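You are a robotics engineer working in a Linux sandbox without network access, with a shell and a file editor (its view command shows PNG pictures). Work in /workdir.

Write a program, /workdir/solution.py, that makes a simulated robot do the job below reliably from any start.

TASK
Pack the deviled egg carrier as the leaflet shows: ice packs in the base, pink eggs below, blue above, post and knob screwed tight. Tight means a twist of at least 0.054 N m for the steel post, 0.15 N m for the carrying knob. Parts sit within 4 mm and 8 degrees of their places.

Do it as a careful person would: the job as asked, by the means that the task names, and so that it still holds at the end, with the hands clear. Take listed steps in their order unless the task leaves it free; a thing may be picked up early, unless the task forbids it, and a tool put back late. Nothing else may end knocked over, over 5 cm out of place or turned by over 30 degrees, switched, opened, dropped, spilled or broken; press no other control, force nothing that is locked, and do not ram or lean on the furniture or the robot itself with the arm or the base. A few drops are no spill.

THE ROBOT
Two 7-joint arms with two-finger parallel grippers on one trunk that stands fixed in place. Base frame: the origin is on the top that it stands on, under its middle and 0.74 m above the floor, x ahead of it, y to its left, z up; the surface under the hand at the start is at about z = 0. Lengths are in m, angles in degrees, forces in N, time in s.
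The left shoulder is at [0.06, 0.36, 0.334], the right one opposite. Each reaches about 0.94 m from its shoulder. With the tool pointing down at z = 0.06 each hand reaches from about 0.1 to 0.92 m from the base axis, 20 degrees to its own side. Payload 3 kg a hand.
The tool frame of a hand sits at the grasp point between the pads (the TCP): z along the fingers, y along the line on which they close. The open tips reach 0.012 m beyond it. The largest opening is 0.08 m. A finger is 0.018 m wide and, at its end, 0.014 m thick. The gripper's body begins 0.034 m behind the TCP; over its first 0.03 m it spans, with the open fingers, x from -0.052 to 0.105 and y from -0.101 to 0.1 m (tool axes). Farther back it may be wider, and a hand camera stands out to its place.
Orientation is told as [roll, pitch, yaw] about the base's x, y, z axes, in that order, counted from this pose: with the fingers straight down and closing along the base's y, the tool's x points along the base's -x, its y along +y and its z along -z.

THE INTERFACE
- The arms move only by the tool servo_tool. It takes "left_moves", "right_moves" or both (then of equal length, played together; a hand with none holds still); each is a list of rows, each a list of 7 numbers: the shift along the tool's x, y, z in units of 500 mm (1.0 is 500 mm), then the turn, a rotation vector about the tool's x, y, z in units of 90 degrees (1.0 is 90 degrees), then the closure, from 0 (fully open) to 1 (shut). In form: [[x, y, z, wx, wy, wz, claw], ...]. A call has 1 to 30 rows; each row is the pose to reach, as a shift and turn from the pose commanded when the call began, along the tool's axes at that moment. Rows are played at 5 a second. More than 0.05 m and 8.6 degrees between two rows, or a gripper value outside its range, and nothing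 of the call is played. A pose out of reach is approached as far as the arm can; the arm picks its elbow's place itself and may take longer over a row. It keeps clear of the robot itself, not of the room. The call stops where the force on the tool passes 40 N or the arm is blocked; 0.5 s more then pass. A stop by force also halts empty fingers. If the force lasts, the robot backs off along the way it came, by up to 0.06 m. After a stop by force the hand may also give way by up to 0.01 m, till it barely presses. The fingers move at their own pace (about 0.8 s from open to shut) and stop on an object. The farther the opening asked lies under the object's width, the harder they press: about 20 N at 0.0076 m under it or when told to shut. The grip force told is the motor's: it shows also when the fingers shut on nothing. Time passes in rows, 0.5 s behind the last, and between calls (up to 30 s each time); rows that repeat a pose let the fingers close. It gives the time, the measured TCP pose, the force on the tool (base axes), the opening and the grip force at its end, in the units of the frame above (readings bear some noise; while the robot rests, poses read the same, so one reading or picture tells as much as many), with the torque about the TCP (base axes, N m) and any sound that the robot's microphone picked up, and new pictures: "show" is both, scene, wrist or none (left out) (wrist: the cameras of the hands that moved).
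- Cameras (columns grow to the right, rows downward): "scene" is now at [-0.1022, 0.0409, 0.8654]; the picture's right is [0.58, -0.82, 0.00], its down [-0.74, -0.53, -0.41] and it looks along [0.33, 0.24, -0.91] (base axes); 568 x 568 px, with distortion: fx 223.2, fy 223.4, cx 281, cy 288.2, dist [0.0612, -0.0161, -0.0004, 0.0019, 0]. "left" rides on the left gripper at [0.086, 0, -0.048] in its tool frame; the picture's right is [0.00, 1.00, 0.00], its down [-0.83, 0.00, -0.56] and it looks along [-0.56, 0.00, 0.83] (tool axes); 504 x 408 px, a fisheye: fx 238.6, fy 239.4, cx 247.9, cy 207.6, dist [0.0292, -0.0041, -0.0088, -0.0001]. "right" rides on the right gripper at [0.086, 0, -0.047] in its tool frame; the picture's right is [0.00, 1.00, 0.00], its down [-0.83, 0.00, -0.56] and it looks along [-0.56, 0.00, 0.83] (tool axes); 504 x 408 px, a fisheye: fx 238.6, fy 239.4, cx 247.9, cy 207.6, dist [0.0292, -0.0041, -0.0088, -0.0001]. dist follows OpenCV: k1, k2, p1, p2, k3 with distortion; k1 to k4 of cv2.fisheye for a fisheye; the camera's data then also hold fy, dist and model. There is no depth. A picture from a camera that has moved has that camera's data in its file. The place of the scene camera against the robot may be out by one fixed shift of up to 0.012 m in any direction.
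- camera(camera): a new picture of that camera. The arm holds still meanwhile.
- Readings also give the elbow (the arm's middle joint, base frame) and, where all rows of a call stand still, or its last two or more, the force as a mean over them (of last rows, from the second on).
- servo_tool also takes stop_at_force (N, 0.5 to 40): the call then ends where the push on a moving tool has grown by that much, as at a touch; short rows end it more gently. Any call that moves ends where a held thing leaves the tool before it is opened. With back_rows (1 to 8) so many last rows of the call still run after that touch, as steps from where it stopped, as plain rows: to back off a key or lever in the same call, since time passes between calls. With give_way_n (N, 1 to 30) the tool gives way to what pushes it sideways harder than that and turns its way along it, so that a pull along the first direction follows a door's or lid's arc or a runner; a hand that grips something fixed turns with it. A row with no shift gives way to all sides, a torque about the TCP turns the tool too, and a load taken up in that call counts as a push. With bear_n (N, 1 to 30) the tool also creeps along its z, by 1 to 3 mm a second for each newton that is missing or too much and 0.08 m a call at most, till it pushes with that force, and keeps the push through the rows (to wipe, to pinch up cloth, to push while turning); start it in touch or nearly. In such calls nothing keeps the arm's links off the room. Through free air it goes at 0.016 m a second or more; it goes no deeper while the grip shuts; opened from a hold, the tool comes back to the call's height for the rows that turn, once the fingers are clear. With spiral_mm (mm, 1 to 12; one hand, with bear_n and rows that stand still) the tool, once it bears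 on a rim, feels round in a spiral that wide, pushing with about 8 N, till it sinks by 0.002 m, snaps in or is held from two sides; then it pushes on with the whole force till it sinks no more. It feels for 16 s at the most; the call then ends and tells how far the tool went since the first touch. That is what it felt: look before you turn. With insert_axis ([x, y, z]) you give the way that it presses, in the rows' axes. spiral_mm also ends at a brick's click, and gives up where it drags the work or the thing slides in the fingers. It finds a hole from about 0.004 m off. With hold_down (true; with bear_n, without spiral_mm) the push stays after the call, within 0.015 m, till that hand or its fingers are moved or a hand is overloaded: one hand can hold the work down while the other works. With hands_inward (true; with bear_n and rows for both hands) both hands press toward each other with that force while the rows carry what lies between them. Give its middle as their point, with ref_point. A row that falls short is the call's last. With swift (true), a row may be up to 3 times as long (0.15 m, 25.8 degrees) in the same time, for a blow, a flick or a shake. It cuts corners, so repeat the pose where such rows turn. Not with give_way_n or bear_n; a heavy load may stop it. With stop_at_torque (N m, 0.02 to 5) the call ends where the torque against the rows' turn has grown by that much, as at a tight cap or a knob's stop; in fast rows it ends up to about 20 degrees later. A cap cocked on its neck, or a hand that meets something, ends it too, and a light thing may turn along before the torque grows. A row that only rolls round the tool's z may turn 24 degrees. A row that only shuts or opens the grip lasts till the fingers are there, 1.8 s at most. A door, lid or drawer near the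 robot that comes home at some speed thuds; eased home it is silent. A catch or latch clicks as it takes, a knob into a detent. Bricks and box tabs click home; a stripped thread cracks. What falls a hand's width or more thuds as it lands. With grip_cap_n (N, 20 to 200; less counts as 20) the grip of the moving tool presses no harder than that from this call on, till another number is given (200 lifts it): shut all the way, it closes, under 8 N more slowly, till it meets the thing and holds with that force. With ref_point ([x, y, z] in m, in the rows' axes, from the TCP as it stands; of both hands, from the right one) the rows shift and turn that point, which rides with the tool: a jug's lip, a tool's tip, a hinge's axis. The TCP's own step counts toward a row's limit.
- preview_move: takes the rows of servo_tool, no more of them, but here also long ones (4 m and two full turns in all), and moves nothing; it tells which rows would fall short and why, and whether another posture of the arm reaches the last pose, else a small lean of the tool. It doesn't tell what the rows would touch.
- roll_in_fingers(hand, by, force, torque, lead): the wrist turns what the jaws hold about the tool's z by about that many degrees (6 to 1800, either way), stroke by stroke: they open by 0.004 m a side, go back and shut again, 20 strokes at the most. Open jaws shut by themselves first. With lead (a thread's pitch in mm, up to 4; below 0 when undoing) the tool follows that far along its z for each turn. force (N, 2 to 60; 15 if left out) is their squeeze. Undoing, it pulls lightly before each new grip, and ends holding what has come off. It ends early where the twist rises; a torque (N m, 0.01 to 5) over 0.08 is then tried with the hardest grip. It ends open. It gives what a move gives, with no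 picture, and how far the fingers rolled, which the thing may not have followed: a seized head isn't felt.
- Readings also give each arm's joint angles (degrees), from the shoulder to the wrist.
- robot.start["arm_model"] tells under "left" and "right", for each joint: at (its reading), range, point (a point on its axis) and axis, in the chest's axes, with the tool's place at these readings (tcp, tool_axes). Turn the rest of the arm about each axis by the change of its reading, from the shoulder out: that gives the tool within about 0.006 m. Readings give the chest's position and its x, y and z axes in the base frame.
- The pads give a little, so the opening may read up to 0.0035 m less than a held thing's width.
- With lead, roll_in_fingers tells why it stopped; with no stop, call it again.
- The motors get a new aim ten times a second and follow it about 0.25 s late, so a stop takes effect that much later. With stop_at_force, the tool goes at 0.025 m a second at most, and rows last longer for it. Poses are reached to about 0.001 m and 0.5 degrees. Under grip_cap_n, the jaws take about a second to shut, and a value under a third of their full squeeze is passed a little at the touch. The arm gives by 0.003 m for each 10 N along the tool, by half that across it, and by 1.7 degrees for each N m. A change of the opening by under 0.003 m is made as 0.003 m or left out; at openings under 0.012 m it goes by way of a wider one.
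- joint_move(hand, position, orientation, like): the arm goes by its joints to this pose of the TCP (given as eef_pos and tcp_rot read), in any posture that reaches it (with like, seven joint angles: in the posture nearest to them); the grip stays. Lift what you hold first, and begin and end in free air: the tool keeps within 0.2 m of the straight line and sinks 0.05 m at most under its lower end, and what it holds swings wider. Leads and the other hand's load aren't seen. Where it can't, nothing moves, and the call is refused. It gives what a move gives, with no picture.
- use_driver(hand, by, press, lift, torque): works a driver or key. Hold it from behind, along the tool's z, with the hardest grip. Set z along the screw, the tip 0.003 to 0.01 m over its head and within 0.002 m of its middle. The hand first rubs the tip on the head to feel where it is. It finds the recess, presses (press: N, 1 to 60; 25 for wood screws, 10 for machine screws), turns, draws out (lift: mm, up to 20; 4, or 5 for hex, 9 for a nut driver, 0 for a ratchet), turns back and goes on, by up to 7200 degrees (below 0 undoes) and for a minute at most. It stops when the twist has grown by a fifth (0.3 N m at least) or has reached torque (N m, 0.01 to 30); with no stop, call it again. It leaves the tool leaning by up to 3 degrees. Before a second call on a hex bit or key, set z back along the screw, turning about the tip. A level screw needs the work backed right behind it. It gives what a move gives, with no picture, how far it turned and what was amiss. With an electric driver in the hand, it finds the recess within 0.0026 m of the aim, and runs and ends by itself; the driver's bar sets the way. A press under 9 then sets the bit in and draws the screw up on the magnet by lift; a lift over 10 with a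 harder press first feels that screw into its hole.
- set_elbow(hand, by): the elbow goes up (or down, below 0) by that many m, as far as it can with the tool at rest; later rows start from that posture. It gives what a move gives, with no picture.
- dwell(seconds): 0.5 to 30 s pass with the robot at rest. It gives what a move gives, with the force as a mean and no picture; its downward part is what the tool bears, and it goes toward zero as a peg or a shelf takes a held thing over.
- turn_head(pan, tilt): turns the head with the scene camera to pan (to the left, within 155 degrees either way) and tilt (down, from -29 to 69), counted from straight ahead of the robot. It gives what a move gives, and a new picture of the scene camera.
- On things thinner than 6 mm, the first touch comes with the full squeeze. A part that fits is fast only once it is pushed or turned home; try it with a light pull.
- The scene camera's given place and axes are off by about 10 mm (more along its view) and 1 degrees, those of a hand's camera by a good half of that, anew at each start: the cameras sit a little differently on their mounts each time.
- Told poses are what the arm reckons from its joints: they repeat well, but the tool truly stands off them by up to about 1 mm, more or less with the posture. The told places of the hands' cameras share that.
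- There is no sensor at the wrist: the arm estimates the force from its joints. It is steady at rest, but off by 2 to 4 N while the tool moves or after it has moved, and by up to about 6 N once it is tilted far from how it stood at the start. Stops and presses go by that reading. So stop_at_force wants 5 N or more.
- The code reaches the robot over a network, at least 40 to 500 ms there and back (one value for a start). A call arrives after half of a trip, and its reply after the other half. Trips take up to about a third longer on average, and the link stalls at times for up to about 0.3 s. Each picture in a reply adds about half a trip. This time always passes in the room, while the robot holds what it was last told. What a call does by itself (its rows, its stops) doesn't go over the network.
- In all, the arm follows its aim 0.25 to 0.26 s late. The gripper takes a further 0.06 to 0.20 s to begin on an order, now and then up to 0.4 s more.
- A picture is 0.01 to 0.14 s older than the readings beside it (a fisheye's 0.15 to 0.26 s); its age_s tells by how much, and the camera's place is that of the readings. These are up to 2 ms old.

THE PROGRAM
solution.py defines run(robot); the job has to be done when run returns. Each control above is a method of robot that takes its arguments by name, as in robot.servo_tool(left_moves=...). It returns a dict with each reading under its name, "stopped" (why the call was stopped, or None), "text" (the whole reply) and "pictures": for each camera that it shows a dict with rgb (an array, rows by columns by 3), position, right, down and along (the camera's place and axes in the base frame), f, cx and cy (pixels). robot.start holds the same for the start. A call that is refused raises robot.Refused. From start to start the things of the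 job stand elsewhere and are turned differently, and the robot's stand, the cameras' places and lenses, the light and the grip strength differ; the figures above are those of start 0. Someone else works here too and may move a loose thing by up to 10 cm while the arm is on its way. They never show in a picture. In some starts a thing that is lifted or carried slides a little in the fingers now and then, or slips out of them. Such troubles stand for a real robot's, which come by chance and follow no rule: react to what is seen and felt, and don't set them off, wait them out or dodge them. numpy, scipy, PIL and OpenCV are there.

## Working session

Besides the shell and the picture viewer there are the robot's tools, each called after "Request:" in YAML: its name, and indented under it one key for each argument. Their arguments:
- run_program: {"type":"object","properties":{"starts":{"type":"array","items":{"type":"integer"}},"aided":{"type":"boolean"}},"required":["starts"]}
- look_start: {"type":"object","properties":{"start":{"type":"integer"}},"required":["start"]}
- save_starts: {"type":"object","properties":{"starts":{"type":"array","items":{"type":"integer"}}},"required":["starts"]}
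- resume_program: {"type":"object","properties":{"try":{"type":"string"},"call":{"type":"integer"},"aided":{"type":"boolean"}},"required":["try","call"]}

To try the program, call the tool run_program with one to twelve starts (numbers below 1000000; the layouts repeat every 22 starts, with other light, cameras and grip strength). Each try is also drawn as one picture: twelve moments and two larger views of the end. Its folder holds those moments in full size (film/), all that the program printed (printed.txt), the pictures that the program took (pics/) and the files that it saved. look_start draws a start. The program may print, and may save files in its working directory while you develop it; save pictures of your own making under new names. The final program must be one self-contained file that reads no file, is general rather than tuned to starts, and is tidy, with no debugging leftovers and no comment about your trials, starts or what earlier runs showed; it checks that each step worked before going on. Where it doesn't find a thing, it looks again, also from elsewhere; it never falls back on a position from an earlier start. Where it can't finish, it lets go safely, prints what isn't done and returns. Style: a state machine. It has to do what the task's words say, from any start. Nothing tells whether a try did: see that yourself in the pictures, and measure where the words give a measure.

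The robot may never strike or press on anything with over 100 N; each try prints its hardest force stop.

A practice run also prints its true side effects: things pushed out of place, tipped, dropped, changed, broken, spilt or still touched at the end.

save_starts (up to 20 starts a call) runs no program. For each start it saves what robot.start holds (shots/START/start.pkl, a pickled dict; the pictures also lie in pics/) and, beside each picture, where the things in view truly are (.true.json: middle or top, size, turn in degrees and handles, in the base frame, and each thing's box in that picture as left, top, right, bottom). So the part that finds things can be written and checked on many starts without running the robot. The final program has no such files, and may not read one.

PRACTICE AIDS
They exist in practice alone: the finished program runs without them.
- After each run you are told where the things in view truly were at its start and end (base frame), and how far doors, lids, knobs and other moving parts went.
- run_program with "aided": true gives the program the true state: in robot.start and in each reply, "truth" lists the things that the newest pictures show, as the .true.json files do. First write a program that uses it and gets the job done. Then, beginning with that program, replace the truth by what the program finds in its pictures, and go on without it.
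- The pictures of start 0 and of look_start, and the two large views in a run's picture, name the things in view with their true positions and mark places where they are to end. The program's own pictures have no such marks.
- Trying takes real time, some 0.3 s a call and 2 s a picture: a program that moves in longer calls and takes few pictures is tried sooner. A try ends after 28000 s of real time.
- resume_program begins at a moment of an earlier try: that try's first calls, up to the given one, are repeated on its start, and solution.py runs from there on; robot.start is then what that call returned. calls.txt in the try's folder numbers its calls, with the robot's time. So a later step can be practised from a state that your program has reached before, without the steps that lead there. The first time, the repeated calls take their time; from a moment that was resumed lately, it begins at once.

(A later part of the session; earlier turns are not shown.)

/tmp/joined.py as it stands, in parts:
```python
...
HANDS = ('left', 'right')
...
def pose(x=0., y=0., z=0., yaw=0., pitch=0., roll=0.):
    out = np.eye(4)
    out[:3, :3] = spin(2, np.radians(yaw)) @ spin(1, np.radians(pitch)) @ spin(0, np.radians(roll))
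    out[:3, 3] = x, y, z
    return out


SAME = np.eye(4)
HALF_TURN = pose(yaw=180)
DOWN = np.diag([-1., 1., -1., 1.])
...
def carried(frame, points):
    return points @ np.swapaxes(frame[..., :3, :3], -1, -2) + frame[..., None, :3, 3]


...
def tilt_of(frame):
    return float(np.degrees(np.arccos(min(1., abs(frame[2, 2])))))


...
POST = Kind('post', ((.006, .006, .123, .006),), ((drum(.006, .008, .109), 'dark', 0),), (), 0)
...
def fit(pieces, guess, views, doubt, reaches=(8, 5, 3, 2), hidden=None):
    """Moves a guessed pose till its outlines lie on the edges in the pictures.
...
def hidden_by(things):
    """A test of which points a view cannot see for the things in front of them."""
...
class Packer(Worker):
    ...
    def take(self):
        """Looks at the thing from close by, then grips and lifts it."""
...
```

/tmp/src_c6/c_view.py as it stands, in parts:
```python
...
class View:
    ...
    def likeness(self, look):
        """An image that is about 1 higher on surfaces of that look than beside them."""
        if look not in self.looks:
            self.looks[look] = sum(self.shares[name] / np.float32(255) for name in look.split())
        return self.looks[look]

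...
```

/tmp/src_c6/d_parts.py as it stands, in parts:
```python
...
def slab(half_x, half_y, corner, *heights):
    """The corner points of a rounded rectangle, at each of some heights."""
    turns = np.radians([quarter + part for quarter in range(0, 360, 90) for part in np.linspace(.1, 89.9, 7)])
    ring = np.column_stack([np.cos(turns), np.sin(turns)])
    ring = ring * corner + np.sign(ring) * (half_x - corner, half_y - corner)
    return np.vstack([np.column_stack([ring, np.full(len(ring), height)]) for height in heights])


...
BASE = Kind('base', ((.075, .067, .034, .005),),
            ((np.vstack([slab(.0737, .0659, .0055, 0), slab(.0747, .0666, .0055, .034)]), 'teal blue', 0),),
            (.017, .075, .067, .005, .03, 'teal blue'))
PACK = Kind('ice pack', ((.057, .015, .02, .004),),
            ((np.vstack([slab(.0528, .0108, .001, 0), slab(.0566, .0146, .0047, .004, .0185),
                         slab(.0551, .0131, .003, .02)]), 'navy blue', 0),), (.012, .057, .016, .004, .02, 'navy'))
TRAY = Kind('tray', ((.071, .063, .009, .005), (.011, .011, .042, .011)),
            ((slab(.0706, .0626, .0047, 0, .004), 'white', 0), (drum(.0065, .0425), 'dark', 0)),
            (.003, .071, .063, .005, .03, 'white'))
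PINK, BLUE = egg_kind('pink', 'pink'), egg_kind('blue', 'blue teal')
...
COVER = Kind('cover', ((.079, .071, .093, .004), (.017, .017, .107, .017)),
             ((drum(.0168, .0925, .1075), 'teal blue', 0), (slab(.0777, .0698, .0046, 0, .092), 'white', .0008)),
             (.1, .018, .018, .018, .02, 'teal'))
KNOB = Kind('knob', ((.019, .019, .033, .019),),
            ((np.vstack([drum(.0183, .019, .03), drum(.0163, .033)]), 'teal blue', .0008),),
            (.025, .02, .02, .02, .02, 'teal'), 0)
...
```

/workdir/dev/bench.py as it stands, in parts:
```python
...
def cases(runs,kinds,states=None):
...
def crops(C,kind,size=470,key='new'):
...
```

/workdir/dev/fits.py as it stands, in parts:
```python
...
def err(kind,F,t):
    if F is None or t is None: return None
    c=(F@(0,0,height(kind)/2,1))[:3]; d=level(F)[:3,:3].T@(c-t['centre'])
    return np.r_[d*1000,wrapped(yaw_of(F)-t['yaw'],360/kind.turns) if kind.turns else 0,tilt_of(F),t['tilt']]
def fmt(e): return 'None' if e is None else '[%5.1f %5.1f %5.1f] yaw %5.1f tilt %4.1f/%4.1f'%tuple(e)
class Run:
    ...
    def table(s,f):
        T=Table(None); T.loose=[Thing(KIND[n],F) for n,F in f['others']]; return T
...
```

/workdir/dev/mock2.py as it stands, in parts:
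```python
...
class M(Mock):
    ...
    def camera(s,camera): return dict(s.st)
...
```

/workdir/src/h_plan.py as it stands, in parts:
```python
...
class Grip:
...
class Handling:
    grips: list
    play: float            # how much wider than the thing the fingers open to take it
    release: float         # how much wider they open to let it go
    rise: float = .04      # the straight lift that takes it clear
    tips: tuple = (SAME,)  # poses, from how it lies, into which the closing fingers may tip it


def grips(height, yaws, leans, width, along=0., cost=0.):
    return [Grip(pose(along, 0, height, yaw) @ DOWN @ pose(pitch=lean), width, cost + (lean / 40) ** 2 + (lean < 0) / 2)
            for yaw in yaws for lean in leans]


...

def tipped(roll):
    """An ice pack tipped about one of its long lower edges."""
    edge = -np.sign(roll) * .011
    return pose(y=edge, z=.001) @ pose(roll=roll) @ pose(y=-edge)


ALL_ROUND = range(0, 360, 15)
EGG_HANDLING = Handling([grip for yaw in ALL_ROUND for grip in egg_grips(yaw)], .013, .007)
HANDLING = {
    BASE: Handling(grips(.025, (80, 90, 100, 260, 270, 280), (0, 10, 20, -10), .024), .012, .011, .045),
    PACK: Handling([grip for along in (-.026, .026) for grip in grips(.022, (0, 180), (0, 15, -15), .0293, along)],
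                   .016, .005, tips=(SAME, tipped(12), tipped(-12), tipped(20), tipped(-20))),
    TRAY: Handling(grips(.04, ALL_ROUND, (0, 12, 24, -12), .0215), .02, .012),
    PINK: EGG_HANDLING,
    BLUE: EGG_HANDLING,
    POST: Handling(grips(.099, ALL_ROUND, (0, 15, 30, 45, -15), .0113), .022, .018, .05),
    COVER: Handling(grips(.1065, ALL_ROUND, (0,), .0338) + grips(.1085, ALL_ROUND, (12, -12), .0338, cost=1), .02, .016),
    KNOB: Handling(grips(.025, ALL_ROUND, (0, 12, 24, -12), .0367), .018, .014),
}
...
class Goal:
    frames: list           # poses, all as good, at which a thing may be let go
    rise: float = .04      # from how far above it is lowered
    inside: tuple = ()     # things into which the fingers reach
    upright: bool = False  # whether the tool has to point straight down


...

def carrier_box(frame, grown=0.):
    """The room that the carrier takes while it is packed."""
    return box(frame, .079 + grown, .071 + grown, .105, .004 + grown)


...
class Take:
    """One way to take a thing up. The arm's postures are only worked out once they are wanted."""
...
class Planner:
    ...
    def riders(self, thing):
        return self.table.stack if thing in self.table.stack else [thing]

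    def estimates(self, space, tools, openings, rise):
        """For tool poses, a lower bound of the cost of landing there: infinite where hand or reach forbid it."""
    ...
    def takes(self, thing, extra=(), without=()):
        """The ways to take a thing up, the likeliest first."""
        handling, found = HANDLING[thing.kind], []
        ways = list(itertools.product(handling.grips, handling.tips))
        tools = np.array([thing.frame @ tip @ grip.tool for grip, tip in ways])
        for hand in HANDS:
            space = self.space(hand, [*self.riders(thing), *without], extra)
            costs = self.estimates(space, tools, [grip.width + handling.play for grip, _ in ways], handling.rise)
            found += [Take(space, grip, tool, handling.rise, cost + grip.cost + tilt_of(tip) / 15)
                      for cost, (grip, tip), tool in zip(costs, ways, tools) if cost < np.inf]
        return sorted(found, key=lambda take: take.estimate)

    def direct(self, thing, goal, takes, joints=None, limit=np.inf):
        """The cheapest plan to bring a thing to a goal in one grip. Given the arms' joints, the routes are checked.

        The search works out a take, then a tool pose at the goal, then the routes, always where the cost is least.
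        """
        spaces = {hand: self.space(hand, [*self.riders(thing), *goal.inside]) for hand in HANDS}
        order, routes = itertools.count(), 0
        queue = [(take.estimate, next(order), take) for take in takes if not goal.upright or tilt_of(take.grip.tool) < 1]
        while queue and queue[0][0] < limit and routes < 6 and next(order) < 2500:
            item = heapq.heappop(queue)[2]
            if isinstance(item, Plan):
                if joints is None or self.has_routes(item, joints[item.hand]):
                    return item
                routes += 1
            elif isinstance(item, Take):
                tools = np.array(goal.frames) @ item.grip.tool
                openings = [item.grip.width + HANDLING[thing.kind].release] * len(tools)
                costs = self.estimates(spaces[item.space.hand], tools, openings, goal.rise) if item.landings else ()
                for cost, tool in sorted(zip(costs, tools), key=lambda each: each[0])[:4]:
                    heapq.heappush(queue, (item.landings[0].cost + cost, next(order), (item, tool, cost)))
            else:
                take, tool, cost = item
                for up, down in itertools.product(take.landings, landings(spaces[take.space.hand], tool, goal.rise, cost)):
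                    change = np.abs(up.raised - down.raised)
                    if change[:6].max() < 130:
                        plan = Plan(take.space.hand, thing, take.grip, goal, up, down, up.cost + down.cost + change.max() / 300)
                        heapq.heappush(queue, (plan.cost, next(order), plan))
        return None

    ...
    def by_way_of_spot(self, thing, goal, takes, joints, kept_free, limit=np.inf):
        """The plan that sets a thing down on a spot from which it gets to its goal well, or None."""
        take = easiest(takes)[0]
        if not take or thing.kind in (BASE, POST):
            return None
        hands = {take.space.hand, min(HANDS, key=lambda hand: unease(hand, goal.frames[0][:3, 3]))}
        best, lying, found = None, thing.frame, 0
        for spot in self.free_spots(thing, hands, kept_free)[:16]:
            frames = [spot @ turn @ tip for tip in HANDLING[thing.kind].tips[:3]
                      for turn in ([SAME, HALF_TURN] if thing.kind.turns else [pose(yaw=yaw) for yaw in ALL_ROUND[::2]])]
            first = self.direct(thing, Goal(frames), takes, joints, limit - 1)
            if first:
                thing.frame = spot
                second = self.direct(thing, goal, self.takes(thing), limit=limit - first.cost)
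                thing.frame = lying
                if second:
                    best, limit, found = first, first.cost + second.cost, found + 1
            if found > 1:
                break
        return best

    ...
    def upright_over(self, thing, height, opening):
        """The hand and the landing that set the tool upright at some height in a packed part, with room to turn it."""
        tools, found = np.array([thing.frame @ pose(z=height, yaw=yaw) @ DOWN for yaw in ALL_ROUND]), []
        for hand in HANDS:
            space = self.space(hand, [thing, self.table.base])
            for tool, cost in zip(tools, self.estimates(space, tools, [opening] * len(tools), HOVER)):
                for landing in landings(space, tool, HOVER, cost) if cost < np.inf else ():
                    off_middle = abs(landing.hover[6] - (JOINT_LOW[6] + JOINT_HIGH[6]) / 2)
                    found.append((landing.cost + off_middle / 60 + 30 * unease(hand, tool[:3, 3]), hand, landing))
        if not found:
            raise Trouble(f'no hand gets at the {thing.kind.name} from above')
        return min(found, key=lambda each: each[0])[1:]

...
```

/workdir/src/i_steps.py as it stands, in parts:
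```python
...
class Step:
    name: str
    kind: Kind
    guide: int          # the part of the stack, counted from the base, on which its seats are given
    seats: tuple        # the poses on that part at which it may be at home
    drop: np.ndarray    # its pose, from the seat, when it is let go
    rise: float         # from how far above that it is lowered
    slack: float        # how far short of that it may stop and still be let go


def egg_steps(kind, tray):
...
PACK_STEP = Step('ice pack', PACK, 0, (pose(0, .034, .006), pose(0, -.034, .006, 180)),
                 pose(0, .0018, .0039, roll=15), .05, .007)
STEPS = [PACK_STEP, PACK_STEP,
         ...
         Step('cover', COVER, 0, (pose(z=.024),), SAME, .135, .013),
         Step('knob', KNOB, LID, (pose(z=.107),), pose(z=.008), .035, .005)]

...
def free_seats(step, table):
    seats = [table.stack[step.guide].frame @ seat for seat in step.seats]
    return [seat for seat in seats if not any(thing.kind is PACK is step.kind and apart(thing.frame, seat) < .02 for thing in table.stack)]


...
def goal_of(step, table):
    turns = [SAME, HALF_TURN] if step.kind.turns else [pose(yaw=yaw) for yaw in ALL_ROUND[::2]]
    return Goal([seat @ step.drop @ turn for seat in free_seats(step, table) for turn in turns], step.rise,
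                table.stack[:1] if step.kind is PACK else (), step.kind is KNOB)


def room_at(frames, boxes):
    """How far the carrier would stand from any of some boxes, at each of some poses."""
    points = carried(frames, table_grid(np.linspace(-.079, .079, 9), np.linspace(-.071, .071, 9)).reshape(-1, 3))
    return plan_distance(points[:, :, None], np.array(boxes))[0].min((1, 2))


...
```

```bash
cd /workdir; export OMP_NUM_THREADS=1; rm -rf /tmp/src_c7; cp -r src /tmp/src_c7; cat > /tmp/ed.py <<'E'
import re
def sub(f,a,b,n=1):
    p='/workdir/src/'+f; s=open(p).read()
    assert s.count(a)==n,(f,a[:60],s.count(a)); open(p,'w').write(s.replace(a,b))
def between_(f,a,b,new):
    p='/workdir/src/'+f; s=open(p).read(); i=s.index(a); j=s.index(b,i); open(p,'w').write(s[:i]+new+s[j:])
E
cat > /tmp/e1.py <<'E'
exec(open('/tmp/ed.py').read())
sub('c_view.py','''        if look not in self.looks:
            self.looks[look] = sum(''','''        if look == 'cool':
            return ((np.float32(self.camera.wood[0] - .06) - self.tint[..., 0]) / .2).clip(0, 1)
        if look not in self.looks:
            self.looks[look] = sum(''')
sub('d_parts.py',"slab(.0747, .0666, .0055, .034)]), 'teal blue', 0),),","slab(.0747, .0666, .0055, .034)]), 'cool', 0),),")
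# planner
sub('h_plan.py','''    rise: float = .04      # the straight lift that takes it clear
    tips: tuple = (SAME,)  # poses, from how it lies, into which the closing fingers may tip it
''','''    rise: float = .04      # the straight lift that takes it clear
''')
between_('h_plan.py','def tipped(roll)','ALL_ROUND =','''def pack_grips(along, roll):
    """Grips beside the middle, where a finger clears the base's boss. A rolled hand keeps off a leaflet's stand."""
    rolled = pose(z=.017, roll=roll) @ pose(z=-.017)
    return [Grip(rolled @ grip.tool, grip.width, grip.cost + (roll / 12) ** 2)
            for grip in grips(.022, (0, 180), (0, 15, -15), .0293, along)]


''')
sub('h_plan.py','''ALL_ROUND = range(0, 360, 15)
''','''ALL_ROUND = range(0, 360, 15)
# The hubs of trays and cover are eight-sided: held by two flats, they cannot creep round in the fingers.
CORNERS = np.arange(0, 360, 45)
FLATS = CORNERS + 22.5
''')
between_('h_plan.py','    PACK: Handling(','    PINK: EGG','''    PACK: Handling([grip for along in (-.026, .026) for roll in (0, 10, -10, 14, -14) for grip in pack_grips(along, roll)],
                   .012, .005),
    TRAY: Handling(grips(.04, FLATS, (0, 12, 24, -12), .02) + grips(.04, CORNERS, (0, 12, 24), .0215, cost=2), .02, .012),
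''')
between_('h_plan.py','    COVER: Handling(','    KNOB: Handling','''    COVER: Handling(grips(.1065, FLATS, (0,), .0313) + grips(.1085, FLATS, (12, -12), .0313, cost=1)
                    + grips(.1065, CORNERS, (0,), .0338, cost=4), .02, .016),
''')
sub('h_plan.py','''    upright: bool = False  # whether the tool has to point straight down
''','''    square: tuple = ()     # the tool's axes that have to be square to the thing's upright
''')
between_('h_plan.py','        handling, found = HANDLING[thing.kind], []','        return sorted(found','''        handling, found = HANDLING[thing.kind], []
        tools = np.array([thing.frame @ grip.tool for grip in handling.grips])
        openings = [grip.width + handling.play for grip in handling.grips]
        for hand in HANDS:
            space = self.space(hand, [*self.riders(thing), *without], extra)
            costs = self.estimates(space, tools, openings, handling.rise)
            found += [Take(space, grip, tool, handling.rise, cost + grip.cost)
                      for cost, grip, tool in zip(costs, handling.grips, tools) if cost < np.inf]
''')
sub('h_plan.py','''        queue = [(take.estimate, next(order), take) for take in takes if not goal.upright or tilt_of(take.grip.tool) < 1]
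''','''        queue = [(take.estimate, next(order), take) for take in takes
                 if all(abs(take.grip.tool[2, axis]) < .01 for axis in goal.square)]
''')
between_('h_plan.py','            frames = [spot @ turn @ tip','            if first:','''            first = self.direct(thing, Goal([spot @ turn for turn in like_turns(thing.kind)]), takes, joints, limit - 1)
''')
sub('h_plan.py','''def carrier_box(''','''def like_turns(kind):
    """Turns that leave a kind of thing as it was."""
    return [SAME, HALF_TURN] if kind.turns else [pose(yaw=yaw) for yaw in ALL_ROUND[::2]]


def carrier_box(''')
sub('h_plan.py','''        tools, found = np.array([thing.frame @ pose(z=height, yaw=yaw) @ DOWN for yaw in ALL_ROUND]), []
''','''        yaws = FLATS if thing.kind is TRAY else ALL_ROUND
        tools, found = np.array([thing.frame @ pose(z=height, yaw=yaw) @ DOWN for yaw in yaws]), []
''')
between_('i_steps.py','    turns = [SAME, HALF_TURN] if step','def room_at','''    frames = [seat @ step.drop @ turn for seat in free_seats(step, table) for turn in like_turns(step.kind)]
    return Goal(frames, step.rise, table.stack[:1] if step.kind is PACK else (), step.square)


''')
sub('i_steps.py','''    slack: float        # how far short of that it may stop and still be let go
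''','''    slack: float        # how far short of that it may stop and still be let go
    square: tuple = ()  # the tool's axes that have to be square to its upright
''')
sub('i_steps.py',"pose(0, .0018, .0039, roll=15), .05, .007)","pose(0, .0018, .0039, roll=15), .05, .007, (1,))")
sub('i_steps.py',"pose(z=.008), .035, .005)]","pose(z=.008), .035, .005, (0, 1))]")
E
python3 /tmp/e1.py; cat dev/t_job.py | head -50; (python3 dev/t_job.py 0 1 2 3 4 5 6 7 8 9 10 > /tmp/ta.txt 2>&1 &); python3 dev/t_job.py 11 12 13 14 15 16 17 18 19 20 21 > /tmp/tb.txt 2>&1; sleep 20; cut -c1-260 /tmp/ta.txt /tmp/tb.txt
```

```text
import sys; sys.path.insert(0,'/workdir/dev')
from t_plan import *
def desc(p):
    z=p.take.tool; return f"{p.hand[0].upper()}:{p.thing.kind.name.split()[-1] if p.thing.kind not in EGGS else p.thing.kind.name[0]}{'' if tilt_of(z)<3 else '/%d'%tilt_of(z)}{'F' if abs(p.take.hover[4])>100 else ''}{'f' if abs(p.put.hover[4])>100 else ''}({p.cost:.1f})"
def apply(tb,p,joints,P):
    F=p.put.tool@np.linalg.inv(p.grip.tool); tb.note(p.thing,level(F,0.)); joints.update(P); joints[p.hand]=p.put.hover
def sim(n):
    tb=world(n); P=parks(tb); pl=Planner(tb,P); joints=dict(P); out=[]; t0=time.time(); worst=0
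    while len(tb.stack)<=len(STEPS) and len(out)<30:
        t=time.time(); p,step=next_move(pl,joints); worst=max(worst,time.time()-t)
        if p is None: out.append('STUCK '+STEPS[len(tb.stack)-1].name); break
        apply(tb,p,joints,P)
        if step:
            p.thing.frame=min(free_seats(step,tb),key=lambda F:apart(F,p.thing.frame)); tb.loose.remove(p.thing); tb.stack.append(p.thing); out.append(desc(p))
        else: out.append('*'+desc(p)+(str(p.thing.frame[:2,3].round(2)) if p.thing.kind is BASE else ''))
    print(n,f'{time.time()-t0:.0f}s/{worst:.0f}s',len(out),' '.join(o for o in out if o[0] in '*S' or float(o.split('(')[1].split(')')[0])>2.9 or 'f(' in o or 'F' in o),flush=True)
if __name__=='__main__':
    for n in map(int,sys.argv[1:]): sim(n)
0 27s/4s 18 L:packf(3.4) *L:b(1.3) *L:base/20(0.5)[0.41 0.45] L:tray/24(4.4) *L:b/54(4.5)
1 30s/6s 18 *R:pack/10(1.6) *R:base(0.3)[0.34 0.13] L:p/29(3.8) L:b/14(3.7) R:b/14(4.0) *L:knob/12(1.5)
2 31s/3s 19 *L:pack/10(1.5) L:pack/15f(2.8) *L:base/19(0.6)[0.41 0.45] *L:p/54(5.3) *R:knob/23(1.3)
3 42s/14s 19 *L:pack/9(1.7) L:packf(3.0) *L:b/26(3.3) *L:base/19(0.6)[0.41 0.46] L:p/12(3.2) L:p/44(3.7) *R:tray/12(2.1) L:knobF(3.5)
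4 25s/4s 18 *L:pack/14(3.0) L:packf(2.8) *L:base/20(0.6)[0.41 0.45] L:p/52(3.0) *R:knob/12(1.3)
5 22s/4s 16 *R:base(0.1)[0.35 0.14] L:p/54(5.6) L:b/45(3.1)
6 36s/12s 18 *L:pack/14(4.0) *L:base/9(0.5)[0.38 0.54] L:p/44(4.0) *R:tray/24(2.4)
7 33s/5s 19 *R:pack/9(1.8) *R:p/17(2.5) *L:b/44(3.8) *L:knob/12(0.9)
8 24s/5s 18 *R:pack/10(2.9) *R:b/30(1.7) *R:base(0.3)[0.36 0.15] L:p/54(6.3) L:b/21(6.2)
9 32s/7s 19 *L:pack/9(1.8) *R:pack/9(1.6) *L:b/33(1.7) *R:base(0.2)[0.35 0.14] L:b/45(3.3) L:b(3.3)
10 29s/8s 18 L:pack/15(3.2) *L:pack/10(1.5) L:packf(2.9) *L:base/20(0.7)[0.41 0.45] L:p/54(4.7) L:tray/24(3.8) *R:knob/24(3.7)
11 31s/5s 18 L:packf(2.5) *L:pack/9(2.1) L:pack(3.8) *L:base/19(0.7)[0.42 0.43] *R:knob/24(1.3)
12 29s/5s 19 *L:pack/9(1.6) *L:b/22(3.9) *R:base/9(2.3)[0.4  0.32] *L:b/44(2.1)
13 31s/5s 20 *R:pack/9(1.5) *R:b/12(2.2) *R:base(0.3)[0.33 0.12] L:p/15(3.1) *L:b/14(3.3) *L:p/54f(7.1) R:b/29(3.5)
14 25s/4s 18 *L:pack/10(2.8) L:pack/14f(2.7) *L:base/19(0.5)[0.42 0.44] L:p/54(5.1) L:b/54(4.1) *R:knob/23(1.5)
15 36s/9s 19 *L:pack/9(1.7) *L:base/9(0.6)[0.37 0.55] L:p/44(3.7) *R:tray/24(2.5) *R:knob/11(0.8)
16 42s/17s 18 *L:pack/10(2.0) L:pack/15f(2.7) *L:base/20(1.7)[0.41 0.45] L:p/44(3.7) *R:tray/12(1.5) L:b/14(3.1)
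17 42s/17s 20 *R:pack/10(1.6) *R:b/14(1.6) *L:b/14(2.5) *L:p/45(6.4) L:b/10(3.7) *L:knob/23(1.3)
18 26s/4s 17 *L:pack/9(1.8) *R:base(0.3)[0.36 0.15]
19 25s/3s 18 *L:pack/9(2.0) L:pack/14f(3.1) *L:base/19(1.1)[0.42 0.43] R:tray/23(4.0) *R:knob/24(1.3)
20 32s/5s 21 *L:pack/10(1.9) *L:base/19(1.0)[0.36 0.56] *L:b/30(2.1) *L:p/54(4.5) *R:tray/23(2.6) *R:knob/12(0.7)
21 26s/4s 17 *L:pack/10(3.0) R:b/14(4.3) R:b/44(4.3) *L:knob/23(1.6)
```

```bash
cd /workdir; export OMP_NUM_THREADS=1; cat > /tmp/b3.py <<'E'
import sys; sys.path.insert(0,'/workdir/dev')
from bench import *
C=cases('042_*',['pack','tray','egg','post','cover'],['in_hand']); seen=set(); D=[]
for c in C:
    if (c['run'],c['i']) in seen: continue
    seen.add((c['run'],c['i'])); kind=KIND[c['kind']]
    if kind is PACK and abs(err(kind,c['guess'],c['t'])[4]-c['t']['tilt'])>6: continue
    D.append(c)
import collections
S=collections.defaultdict(list)
for c in D:
    kind=KIND[c['kind']]; doubt,pivot=c['args']; back=np.linalg.inv(pivot); hidden=hidden_by(c['T'].loose)
    pieces=[(carried(back,p),l,r) for p,l,r in kind.outlines]; G=c['guess']@pivot
    tight=fit(pieces,G,c['V'],doubt*(1,1,.1,1,.02,1),hidden=hidden)
    loose=[fit(pieces,G@pose(pitch=p),c['V'],doubt,hidden=hidden) for p in (0,6,-6,12,-12)]
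    best=max(loose,key=lambda t:t[1]); g=err(kind,c['guess'],c['t'])
    slipped=np.linalg.norm(g[:3])>3 or abs(g[3])>3 or abs(g[4]-g[5])>2.5
    if slipped or best[1]-tight[1]>.08 or kind is COVER: print(c['run'],c['i'],c['kind'][:6],'SLIP' if slipped else '    ','tight %.2f'%tight[1],fmt(err(kind,tight[0]@back,c['t'])),'loose %.2f'%best[1],fmt(err(kind,best[0]@back,c['t'])))
    if not slipped: S[c['kind'].split()[-1]].append((g[:4],err(kind,tight[0]@back,c['t'])[:4],tight[1]))
for k,L in S.items():
    g,t=np.array([l[0] for l in L]),np.array([l[1] for l in L]); r=lambda a:np.sqrt((a**2).mean(0)).round(1)
    print(k,len(L),'guess',r(g),'tight',r(t),'half',r((g+t)/2),'agree',np.percentile([l[2] for l in L],[0,20,50]).round(2))
E
python3 /tmp/b3.py
```

```text
start0 55 ice pa      tight 0.58 [  1.1   1.1   2.2] yaw   0.3 tilt 14.8/15.0 loose 0.72 [  0.8   1.0  -0.5] yaw   0.3 tilt 14.8/15.0
start0 72 ice pa      tight 0.66 [ -1.7  -0.8  -0.2] yaw   0.6 tilt 15.0/15.0 loose 0.95 [ -1.3  -1.1  -0.3] yaw  -0.1 tilt 15.1/15.0
start0 139 tray      tight 0.46 [  0.8  -0.7  -0.7] yaw  -0.1 tilt  0.4/ 0.0 loose 0.59 [  0.8  -0.7  -0.3] yaw  -0.2 tilt  0.7/ 0.0
start0 167 pink e      tight 0.52 [  0.4   0.6  -0.4] yaw  -0.7 tilt  0.2/ 0.0 loose 0.62 [ -0.3   0.7  -0.9] yaw  -0.7 tilt  7.2/ 0.0
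start0 185 pink e      tight 0.42 [ -0.6  -0.7  -1.2] yaw   0.1 tilt  0.2/ 0.0 loose 0.79 [  1.2  -0.8  -1.1] yaw   0.3 tilt 12.6/ 0.0
start0 234 pink e      tight 0.51 [  1.2   1.2   0.2] yaw  -0.1 tilt  0.3/ 0.0 loose 0.62 [ -0.1   1.2   0.3] yaw  -0.1 tilt  6.7/ 0.0
start0 356 blue e      tight 0.53 [  0.9   0.0  -0.9] yaw  -1.8 tilt  0.1/ 0.0 loose 0.81 [ -0.5   0.0  -1.2] yaw  -1.8 tilt 12.2/ 0.0
start0 373 blue e      tight 0.59 [ -0.5  -0.1  -0.3] yaw   0.5 tilt  0.1/ 0.0 loose 0.79 [ -1.5  -0.0  -1.0] yaw   0.4 tilt 12.5/ 0.0
start0 454 blue e      tight 0.67 [  0.9  -1.5  -0.6] yaw   0.5 tilt  0.1/ 0.0 loose 0.76 [  0.9  -1.5  -1.2] yaw   0.3 tilt  6.1/ 0.0
start0 471 blue e      tight 0.47 [  0.0   0.8  -0.6] yaw   0.3 tilt  0.1/ 0.0 loose 0.78 [ -1.0   0.6  -1.2] yaw   0.4 tilt 12.7/ 0.0
start0 514 cover SLIP tight 0.29 [  4.1   6.6  -1.0] yaw   7.6 tilt  0.2/ 8.0 loose 0.36 [  3.1   4.5  -2.3] yaw   7.5 tilt  0.9/ 8.0
start0 574 cover      tight 0.50 [  0.6   0.6  -0.4] yaw  -0.2 tilt  0.2/ 0.0 loose 0.49 [  0.6   0.3  -0.7] yaw   0.0 tilt  0.4/ 0.0
start17 113 blue e      tight 0.67 [ -0.6  -0.4  -0.6] yaw   0.0 tilt  0.3/ 0.0 loose 0.78 [ -1.6   0.0  -2.1] yaw  -0.2 tilt  0.3/ 0.0
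start17 255 pink e      tight 0.30 [ -0.1   1.5  -0.2] yaw   0.8 tilt  0.2/ 1.0 loose 0.59 [ -0.3   0.8   0.4] yaw   0.9 tilt 12.8/ 1.0
start17 278 pink e      tight 0.74 [  0.8  -0.1  -0.3] yaw   0.9 tilt  0.2/ 0.0 loose 0.85 [  0.9  -0.1  -1.8] yaw   0.6 tilt  0.2/ 0.0
start17 295 pink e      tight 0.41 [  0.4  -0.6   0.7] yaw  -1.5 tilt  0.1/ 0.0 loose 0.53 [  0.2   0.1  -0.4] yaw  -1.2 tilt  0.9/ 0.0
start17 312 post      tight 0.14 [ -2.5   0.3  -0.9] yaw   0.0 tilt  0.2/ 0.0 loose 0.34 [ -1.3   0.5  -0.6] yaw   0.0 tilt  4.4/ 0.0
start17 379 tray      tight 0.53 [  0.1   1.2   0.6] yaw  -0.3 tilt  0.2/ 0.0 loose 0.67 [ -0.6   1.6   1.8] yaw  -0.8 tilt  2.5/ 0.0
start17 403 blue e      tight 0.46 [ -1.0   0.1   1.0] yaw   0.5 tilt  0.1/ 1.0 loose 0.59 [ -1.6  -0.2  -0.1] yaw   0.6 tilt 12.4/ 1.0
start17 442 blue e SLIP tight 0.38 [ -0.1   0.2   3.5] yaw  -0.6 tilt  0.3/ 1.0 loose 0.56 [  1.8   0.5   0.4] yaw  -0.8 tilt  3.0/ 1.0
start17 473 blue e      tight 0.40 [  0.7  -0.3  -0.8] yaw   1.4 tilt  0.4/ 0.0 loose 0.54 [ -1.5   0.4  -0.8] yaw   1.3 tilt 13.0/ 0.0
start17 492 blue e SLIP tight 0.66 [ -1.0   0.7  -0.1] yaw  -0.4 tilt  0.2/ 4.0 loose 0.87 [ -1.0   1.3  -3.3] yaw  -0.6 tilt  2.0/ 4.0
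start17 529 cover      tight 0.61 [ -0.1   0.9   0.7] yaw   0.9 tilt  0.4/ 0.0 loose 0.64 [  0.6   0.6   0.9] yaw   0.4 tilt  1.5/ 0.0
start18 150 pink e      tight 0.33 [  2.0   0.2  -1.4] yaw  -2.1 tilt  0.1/ 0.0 loose 0.42 [ -0.9   0.9  -1.5] yaw  -2.2 tilt 12.6/ 0.0
start18 168 pink e      tight 0.42 [ -0.3  -0.2  -0.5] yaw   0.0 tilt  0.2/ 1.0 loose 0.60 [ -1.9  -0.3  -0.8] yaw   0.0 tilt 12.7/ 1.0
start18 204 pink e      tight 0.65 [ -0.8  -0.4   0.2] yaw   0.3 tilt  0.4/ 1.0 loose 0.81 [ -0.4  -1.0  -2.1] yaw   0.2 tilt  1.2/ 1.0
start18 220 post      tight 0.69 [ -2.7  -1.3  -0.2] yaw   0.0 tilt  0.1/ 0.0 loose 0.79 [ -1.0  -0.3   0.0] yaw   0.0 tilt  2.7/ 0.0
start18 257 tray      tight 0.47 [  0.8   0.1   0.5] yaw  -0.2 tilt  0.1/ 0.0 loose 0.59 [ -0.3   0.9   2.0] yaw  -0.3 tilt  2.8/ 0.0
start18 281 blue e      tight 0.41 [  0.4   1.0  -1.2] yaw  -1.2 tilt  0.2/ 0.0 loose 0.54 [ -1.9   0.8  -1.0] yaw  -0.8 tilt 13.0/ 0.0
start18 300 blue e      tight 0.46 [  0.4  -0.1   0.2] yaw  -1.2 tilt  0.2/ 0.0 loose 0.62 [  1.1  -0.1  -1.0] yaw  -1.3 tilt 12.5/ 0.0
start18 323 blue e      tight 0.41 [ -0.2   0.3  -1.8] yaw  -0.9 tilt  0.1/ 0.0 loose 0.56 [ -2.0   0.3  -1.9] yaw  -0.9 tilt 13.0/ 0.0
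start18 368 cover      tight 0.56 [ -0.8   0.2  -1.0] yaw  -0.2 tilt  0.2/ 0.0 loose 0.68 [ -1.1  -0.2  -0.1] yaw  -0.0 tilt  1.2/ 0.0
start2 57 ice pa      tight 0.79 [  2.6   0.7  -1.5] yaw  -0.5 tilt 14.8/15.0 loose 0.89 [  0.3   0.4  -0.5] yaw  -0.1 tilt 14.9/15.0
start20 54 ice pa      tight 0.77 [ -1.0   0.1   0.8] yaw   0.2 tilt 15.1/15.0 loose 0.95 [ -0.4   0.3  -0.2] yaw   0.2 tilt 15.1/15.0
start20 120 tray      tight 0.47 [  0.3  -0.6  -0.5] yaw  -0.8 tilt  0.2/ 0.0 loose 0.65 [  0.6  -1.2  -2.1] yaw  -0.9 tilt  1.9/ 0.0
start20 146 pink e      tight 0.42 [ -1.3   0.4   1.0] yaw   0.2 tilt  0.2/ 0.0 loose 0.51 [ -2.0   0.5  -0.4] yaw   0.2 tilt 12.8/ 0.0
start20 163 pink e      tight 0.52 [ -0.4   0.4  -0.7] yaw   0.2 tilt  0.2/ 0.0 loose 0.61 [ -0.6   0.4  -0.6] yaw   0.2 tilt  0.7/ 0.0
start20 249 post      tight 0.17 [ -0.5   0.2  -0.2] yaw   0.0 tilt  0.2/ 0.0 loose 0.32 [ -2.2   4.3  -0.1] yaw   0.0 tilt  6.5/ 0.0
start20 287 tray      tight 0.78 [  0.3  -0.3  -0.2] yaw   0.1 tilt  0.1/ 0.0 loose 0.93 [  0.6  -0.1  -0.5] yaw   0.1 tilt  0.5/ 0.0
start20 305 tray      tight 0.39 [  0.2  -0.3   0.5] yaw   0.1 tilt  0.3/ 0.0 loose 0.58 [  0.4  -0.3   0.1] yaw  -0.1 tilt  0.2/ 0.0
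start20 405 cover      tight 0.60 [  1.0   0.5  -1.0] yaw  -0.5 tilt  0.2/ 0.0 loose 0.65 [  0.4  -0.2  -2.3] yaw  -0.0 tilt  0.5/ 0.0
start3 89 blue e      tight 0.62 [  0.8  -1.2  -1.3] yaw  -0.2 tilt  0.2/ 2.0 loose 0.74 [  1.3  -3.8  -2.2] yaw  -0.3 tilt  1.5/ 2.0
start3 137 tray      tight 0.39 [ -0.4   0.4   2.1] yaw  -0.6 tilt  0.1/ 0.0 loose 0.56 [ -0.1  -0.5  -0.8] yaw  -0.6 tilt  1.4/ 0.0
start3 163 pink e      tight 0.38 [ -0.7  -0.1  -0.0] yaw  -0.8 tilt  0.2/ 0.0 loose 0.47 [  1.7  -0.4   1.5] yaw  -0.7 tilt 11.9/ 0.0
start3 199 pink e SLIP tight 0.76 [  0.1   1.2  -0.4] yaw   1.5 tilt  0.2/ 6.0 loose 0.92 [  0.0   1.3  -2.7] yaw   1.4 tilt  6.8/ 6.0
start3 231 post      tight 0.05 [  0.5   0.2   0.6] yaw   0.0 tilt  0.1/ 0.0 loose 0.19 [  0.4   4.1   0.8] yaw   0.0 tilt  6.1/ 0.0
start3 268 tray SLIP tight 0.35 [ -0.3   0.3   0.0] yaw  -0.9 tilt  0.2/ 6.0 loose 0.78 [ -0.3   0.6  -1.3] yaw  -0.9 tilt  5.6/ 6.0
start3 286 tray SLIP tight 0.44 [ -0.9  -0.4   0.2] yaw  -1.3 tilt  0.1/ 0.0 loose 0.55 [ -1.3   0.3   0.8] yaw  -0.8 tilt  2.0/ 0.0
start3 310 blue e      tight 0.47 [ -0.6  -0.5  -0.8] yaw  -0.2 tilt  0.2/ 1.0 loose 0.59 [ -1.9  -0.1  -1.5] yaw  -0.3 tilt 12.8/ 1.0
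start3 327 blue e      tight 0.51 [ -0.2  -0.3  -1.4] yaw  -0.5 tilt  0.2/ 1.0 loose 0.60 [ -2.3  -0.3  -1.1] yaw  -0.4 tilt 12.6/ 1.0
start3 344 blue e      tight 0.47 [  0.9  -0.7   0.0] yaw  -0.1 tilt  0.1/ 1.0 loose 0.60 [ -2.1  -0.3  -0.2] yaw  -0.2 tilt 12.9/ 1.0
start3 389 cover      tight 0.43 [  0.4   0.2  -0.8] yaw  -0.9 tilt  0.1/ 0.0 loose 0.55 [  0.7  -0.4   0.4] yaw  -0.7 tilt  0.4/ 0.0
start3 415 cover      tight 0.59 [ -1.5   0.4   0.5] yaw  -1.3 tilt  0.1/ 1.0 loose 0.63 [ -1.5  -0.0   0.2] yaw  -1.3 tilt  0.3/ 1.0
start7 88 pink e SLIP tight 0.84 [  0.5  -1.5  -1.1] yaw  -1.5 tilt  0.2/ 3.0 loose 0.84 [  0.5  -1.6  -1.6] yaw  -1.5 tilt  0.2/ 3.0
start7 264 pink e      tight 0.30 [ -1.9  -0.1  -0.3] yaw   0.3 tilt  0.1/ 0.0 loose 0.43 [ -2.6   0.3  -1.3] yaw   0.2 tilt 12.5/ 0.0
start7 300 pink e      tight 0.43 [  0.6   1.5   0.1] yaw  -0.1 tilt  0.1/ 0.0 loose 0.55 [  0.1   1.7  -0.7] yaw  -0.2 tilt  6.2/ 0.0
start7 493 cover      tight 0.42 [ -1.5   1.2  -0.9] yaw  -0.3 tilt  0.2/ 0.0 loose 0.55 [  0.0   0.8  -0.8] yaw  -0.8 tilt  1.9/ 0.0
pack 10 guess [0.7 0.6 1.1 0.4] tight [1.1 0.7 1.  0.4] half [0.7 0.6 1.  0.4] agree [0.58 0.75 0.89]
egg 56 guess [0.7 0.5 0.7 0.8] tight [0.9 0.6 0.7 0.8] half [0.7 0.5 0.7 0.8] agree [0.3  0.42 0.57]
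tray 13 guess [0.4 0.6 0.7 0.3] tight [0.6 0.7 0.7 0.3] half [0.4 0.6 0.7 0.3] agree [0.39 0.46 0.53]
post 6 guess [0.7 0.4 0.5 0. ] tight [1.6 0.6 0.5 0. ] half [0.9 0.5 0.5 0. ] agree [0.05 0.14 0.26]
cover 7 guess [0.8 0.7 0.8 0.6] tight [1.  0.7 0.8 0.7] half [0.8 0.6 0.8 0.6] agree [0.42 0.44 0.56]
```

```bash
cd /workdir; export OMP_NUM_THREADS=1; cat > /tmp/b4.py <<'E'
import sys; sys.path.insert(0,'/workdir/dev')
from bench import *
C=cases('042_*',['cover'],['in_hand']); seen=set()
for c in C:
    if (c['run'],c['i']) in seen: continue
    seen.add((c['run'],c['i'])); kind=KIND[c['kind']]
    doubt,pivot=c['args']; back=np.linalg.inv(pivot); hidden=hidden_by(c['T'].loose)
    pieces=[(carried(back,p),l,r) for p,l,r in kind.outlines]; G=c['guess']@pivot
    if c['i']==514: G=G@pose(yaw=-7.6)
    L=[fit(pieces,G@pose(pitch=p),c['V'],doubt*(1,1,.3,1,1,.5),hidden=hidden) for p in (0,4,-4,8,-8,12,-12)]
    pit=lambda F:np.degrees(np.arcsin((np.linalg.inv(G)@F)[0,2]))
    print(c['run'],c['i'],' '.join('%5.1f:%.2f/%d'%(pit(F),a,n) for F,a,n in L))
E
python3 /tmp/b4.py
```

```text
start0 514  -4.5:0.58/71   1.4:0.25/71  -6.2:0.56/71   7.0:0.17/71  -8.0:0.55/69  10.8:0.13/62  -9.8:0.54/68
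start0 574   0.0:0.49/70   0.5:0.49/72  -5.5:0.41/69   5.7:0.30/70  -6.1:0.43/69  11.3:0.19/69  -6.7:0.41/69
start17 529  -1.6:0.61/84  -1.3:0.63/84  -1.9:0.61/85  -0.8:0.65/84  -2.3:0.64/85   6.6:0.16/81  -3.1:0.60/85
start18 368  -0.5:0.59/75   1.2:0.58/77  -1.9:0.66/73   2.5:0.55/83  -2.9:0.62/74   8.7:0.34/87  -8.8:0.31/74
start20 405  -0.4:0.63/73  -0.1:0.62/74  -2.5:0.55/73   0.3:0.65/74  -6.0:0.50/72   9.9:0.18/76  -9.6:0.41/70
start3 389  -0.2:0.56/85   0.2:0.49/85  -4.4:0.47/87   0.4:0.44/85  -6.5:0.52/87   1.1:0.39/85  -7.6:0.40/85
start3 415  -0.2:0.63/86  -0.1:0.63/86  -0.4:0.62/86   1.9:0.45/87  -2.9:0.53/87   4.1:0.32/88  -8.6:0.26/85
start7 493  -1.8:0.50/70  -0.9:0.47/72  -2.2:0.51/71   4.5:0.31/74  -5.2:0.44/71   4.4:0.31/75 -12.0:0.22/63
```

```bash
cd /workdir; export OMP_NUM_THREADS=1; cat > /tmp/b5.py <<'E'
import sys; sys.path.insert(0,'/workdir/dev')
from bench import *
C=cases('042_*',['post'],['in_hand']); D=list({(c['run'],c['i']):c for c in C}.values())
crops(D,POST,size=400,key='out')
E
python3 /tmp/b5.py
```

```text
(no output)
```

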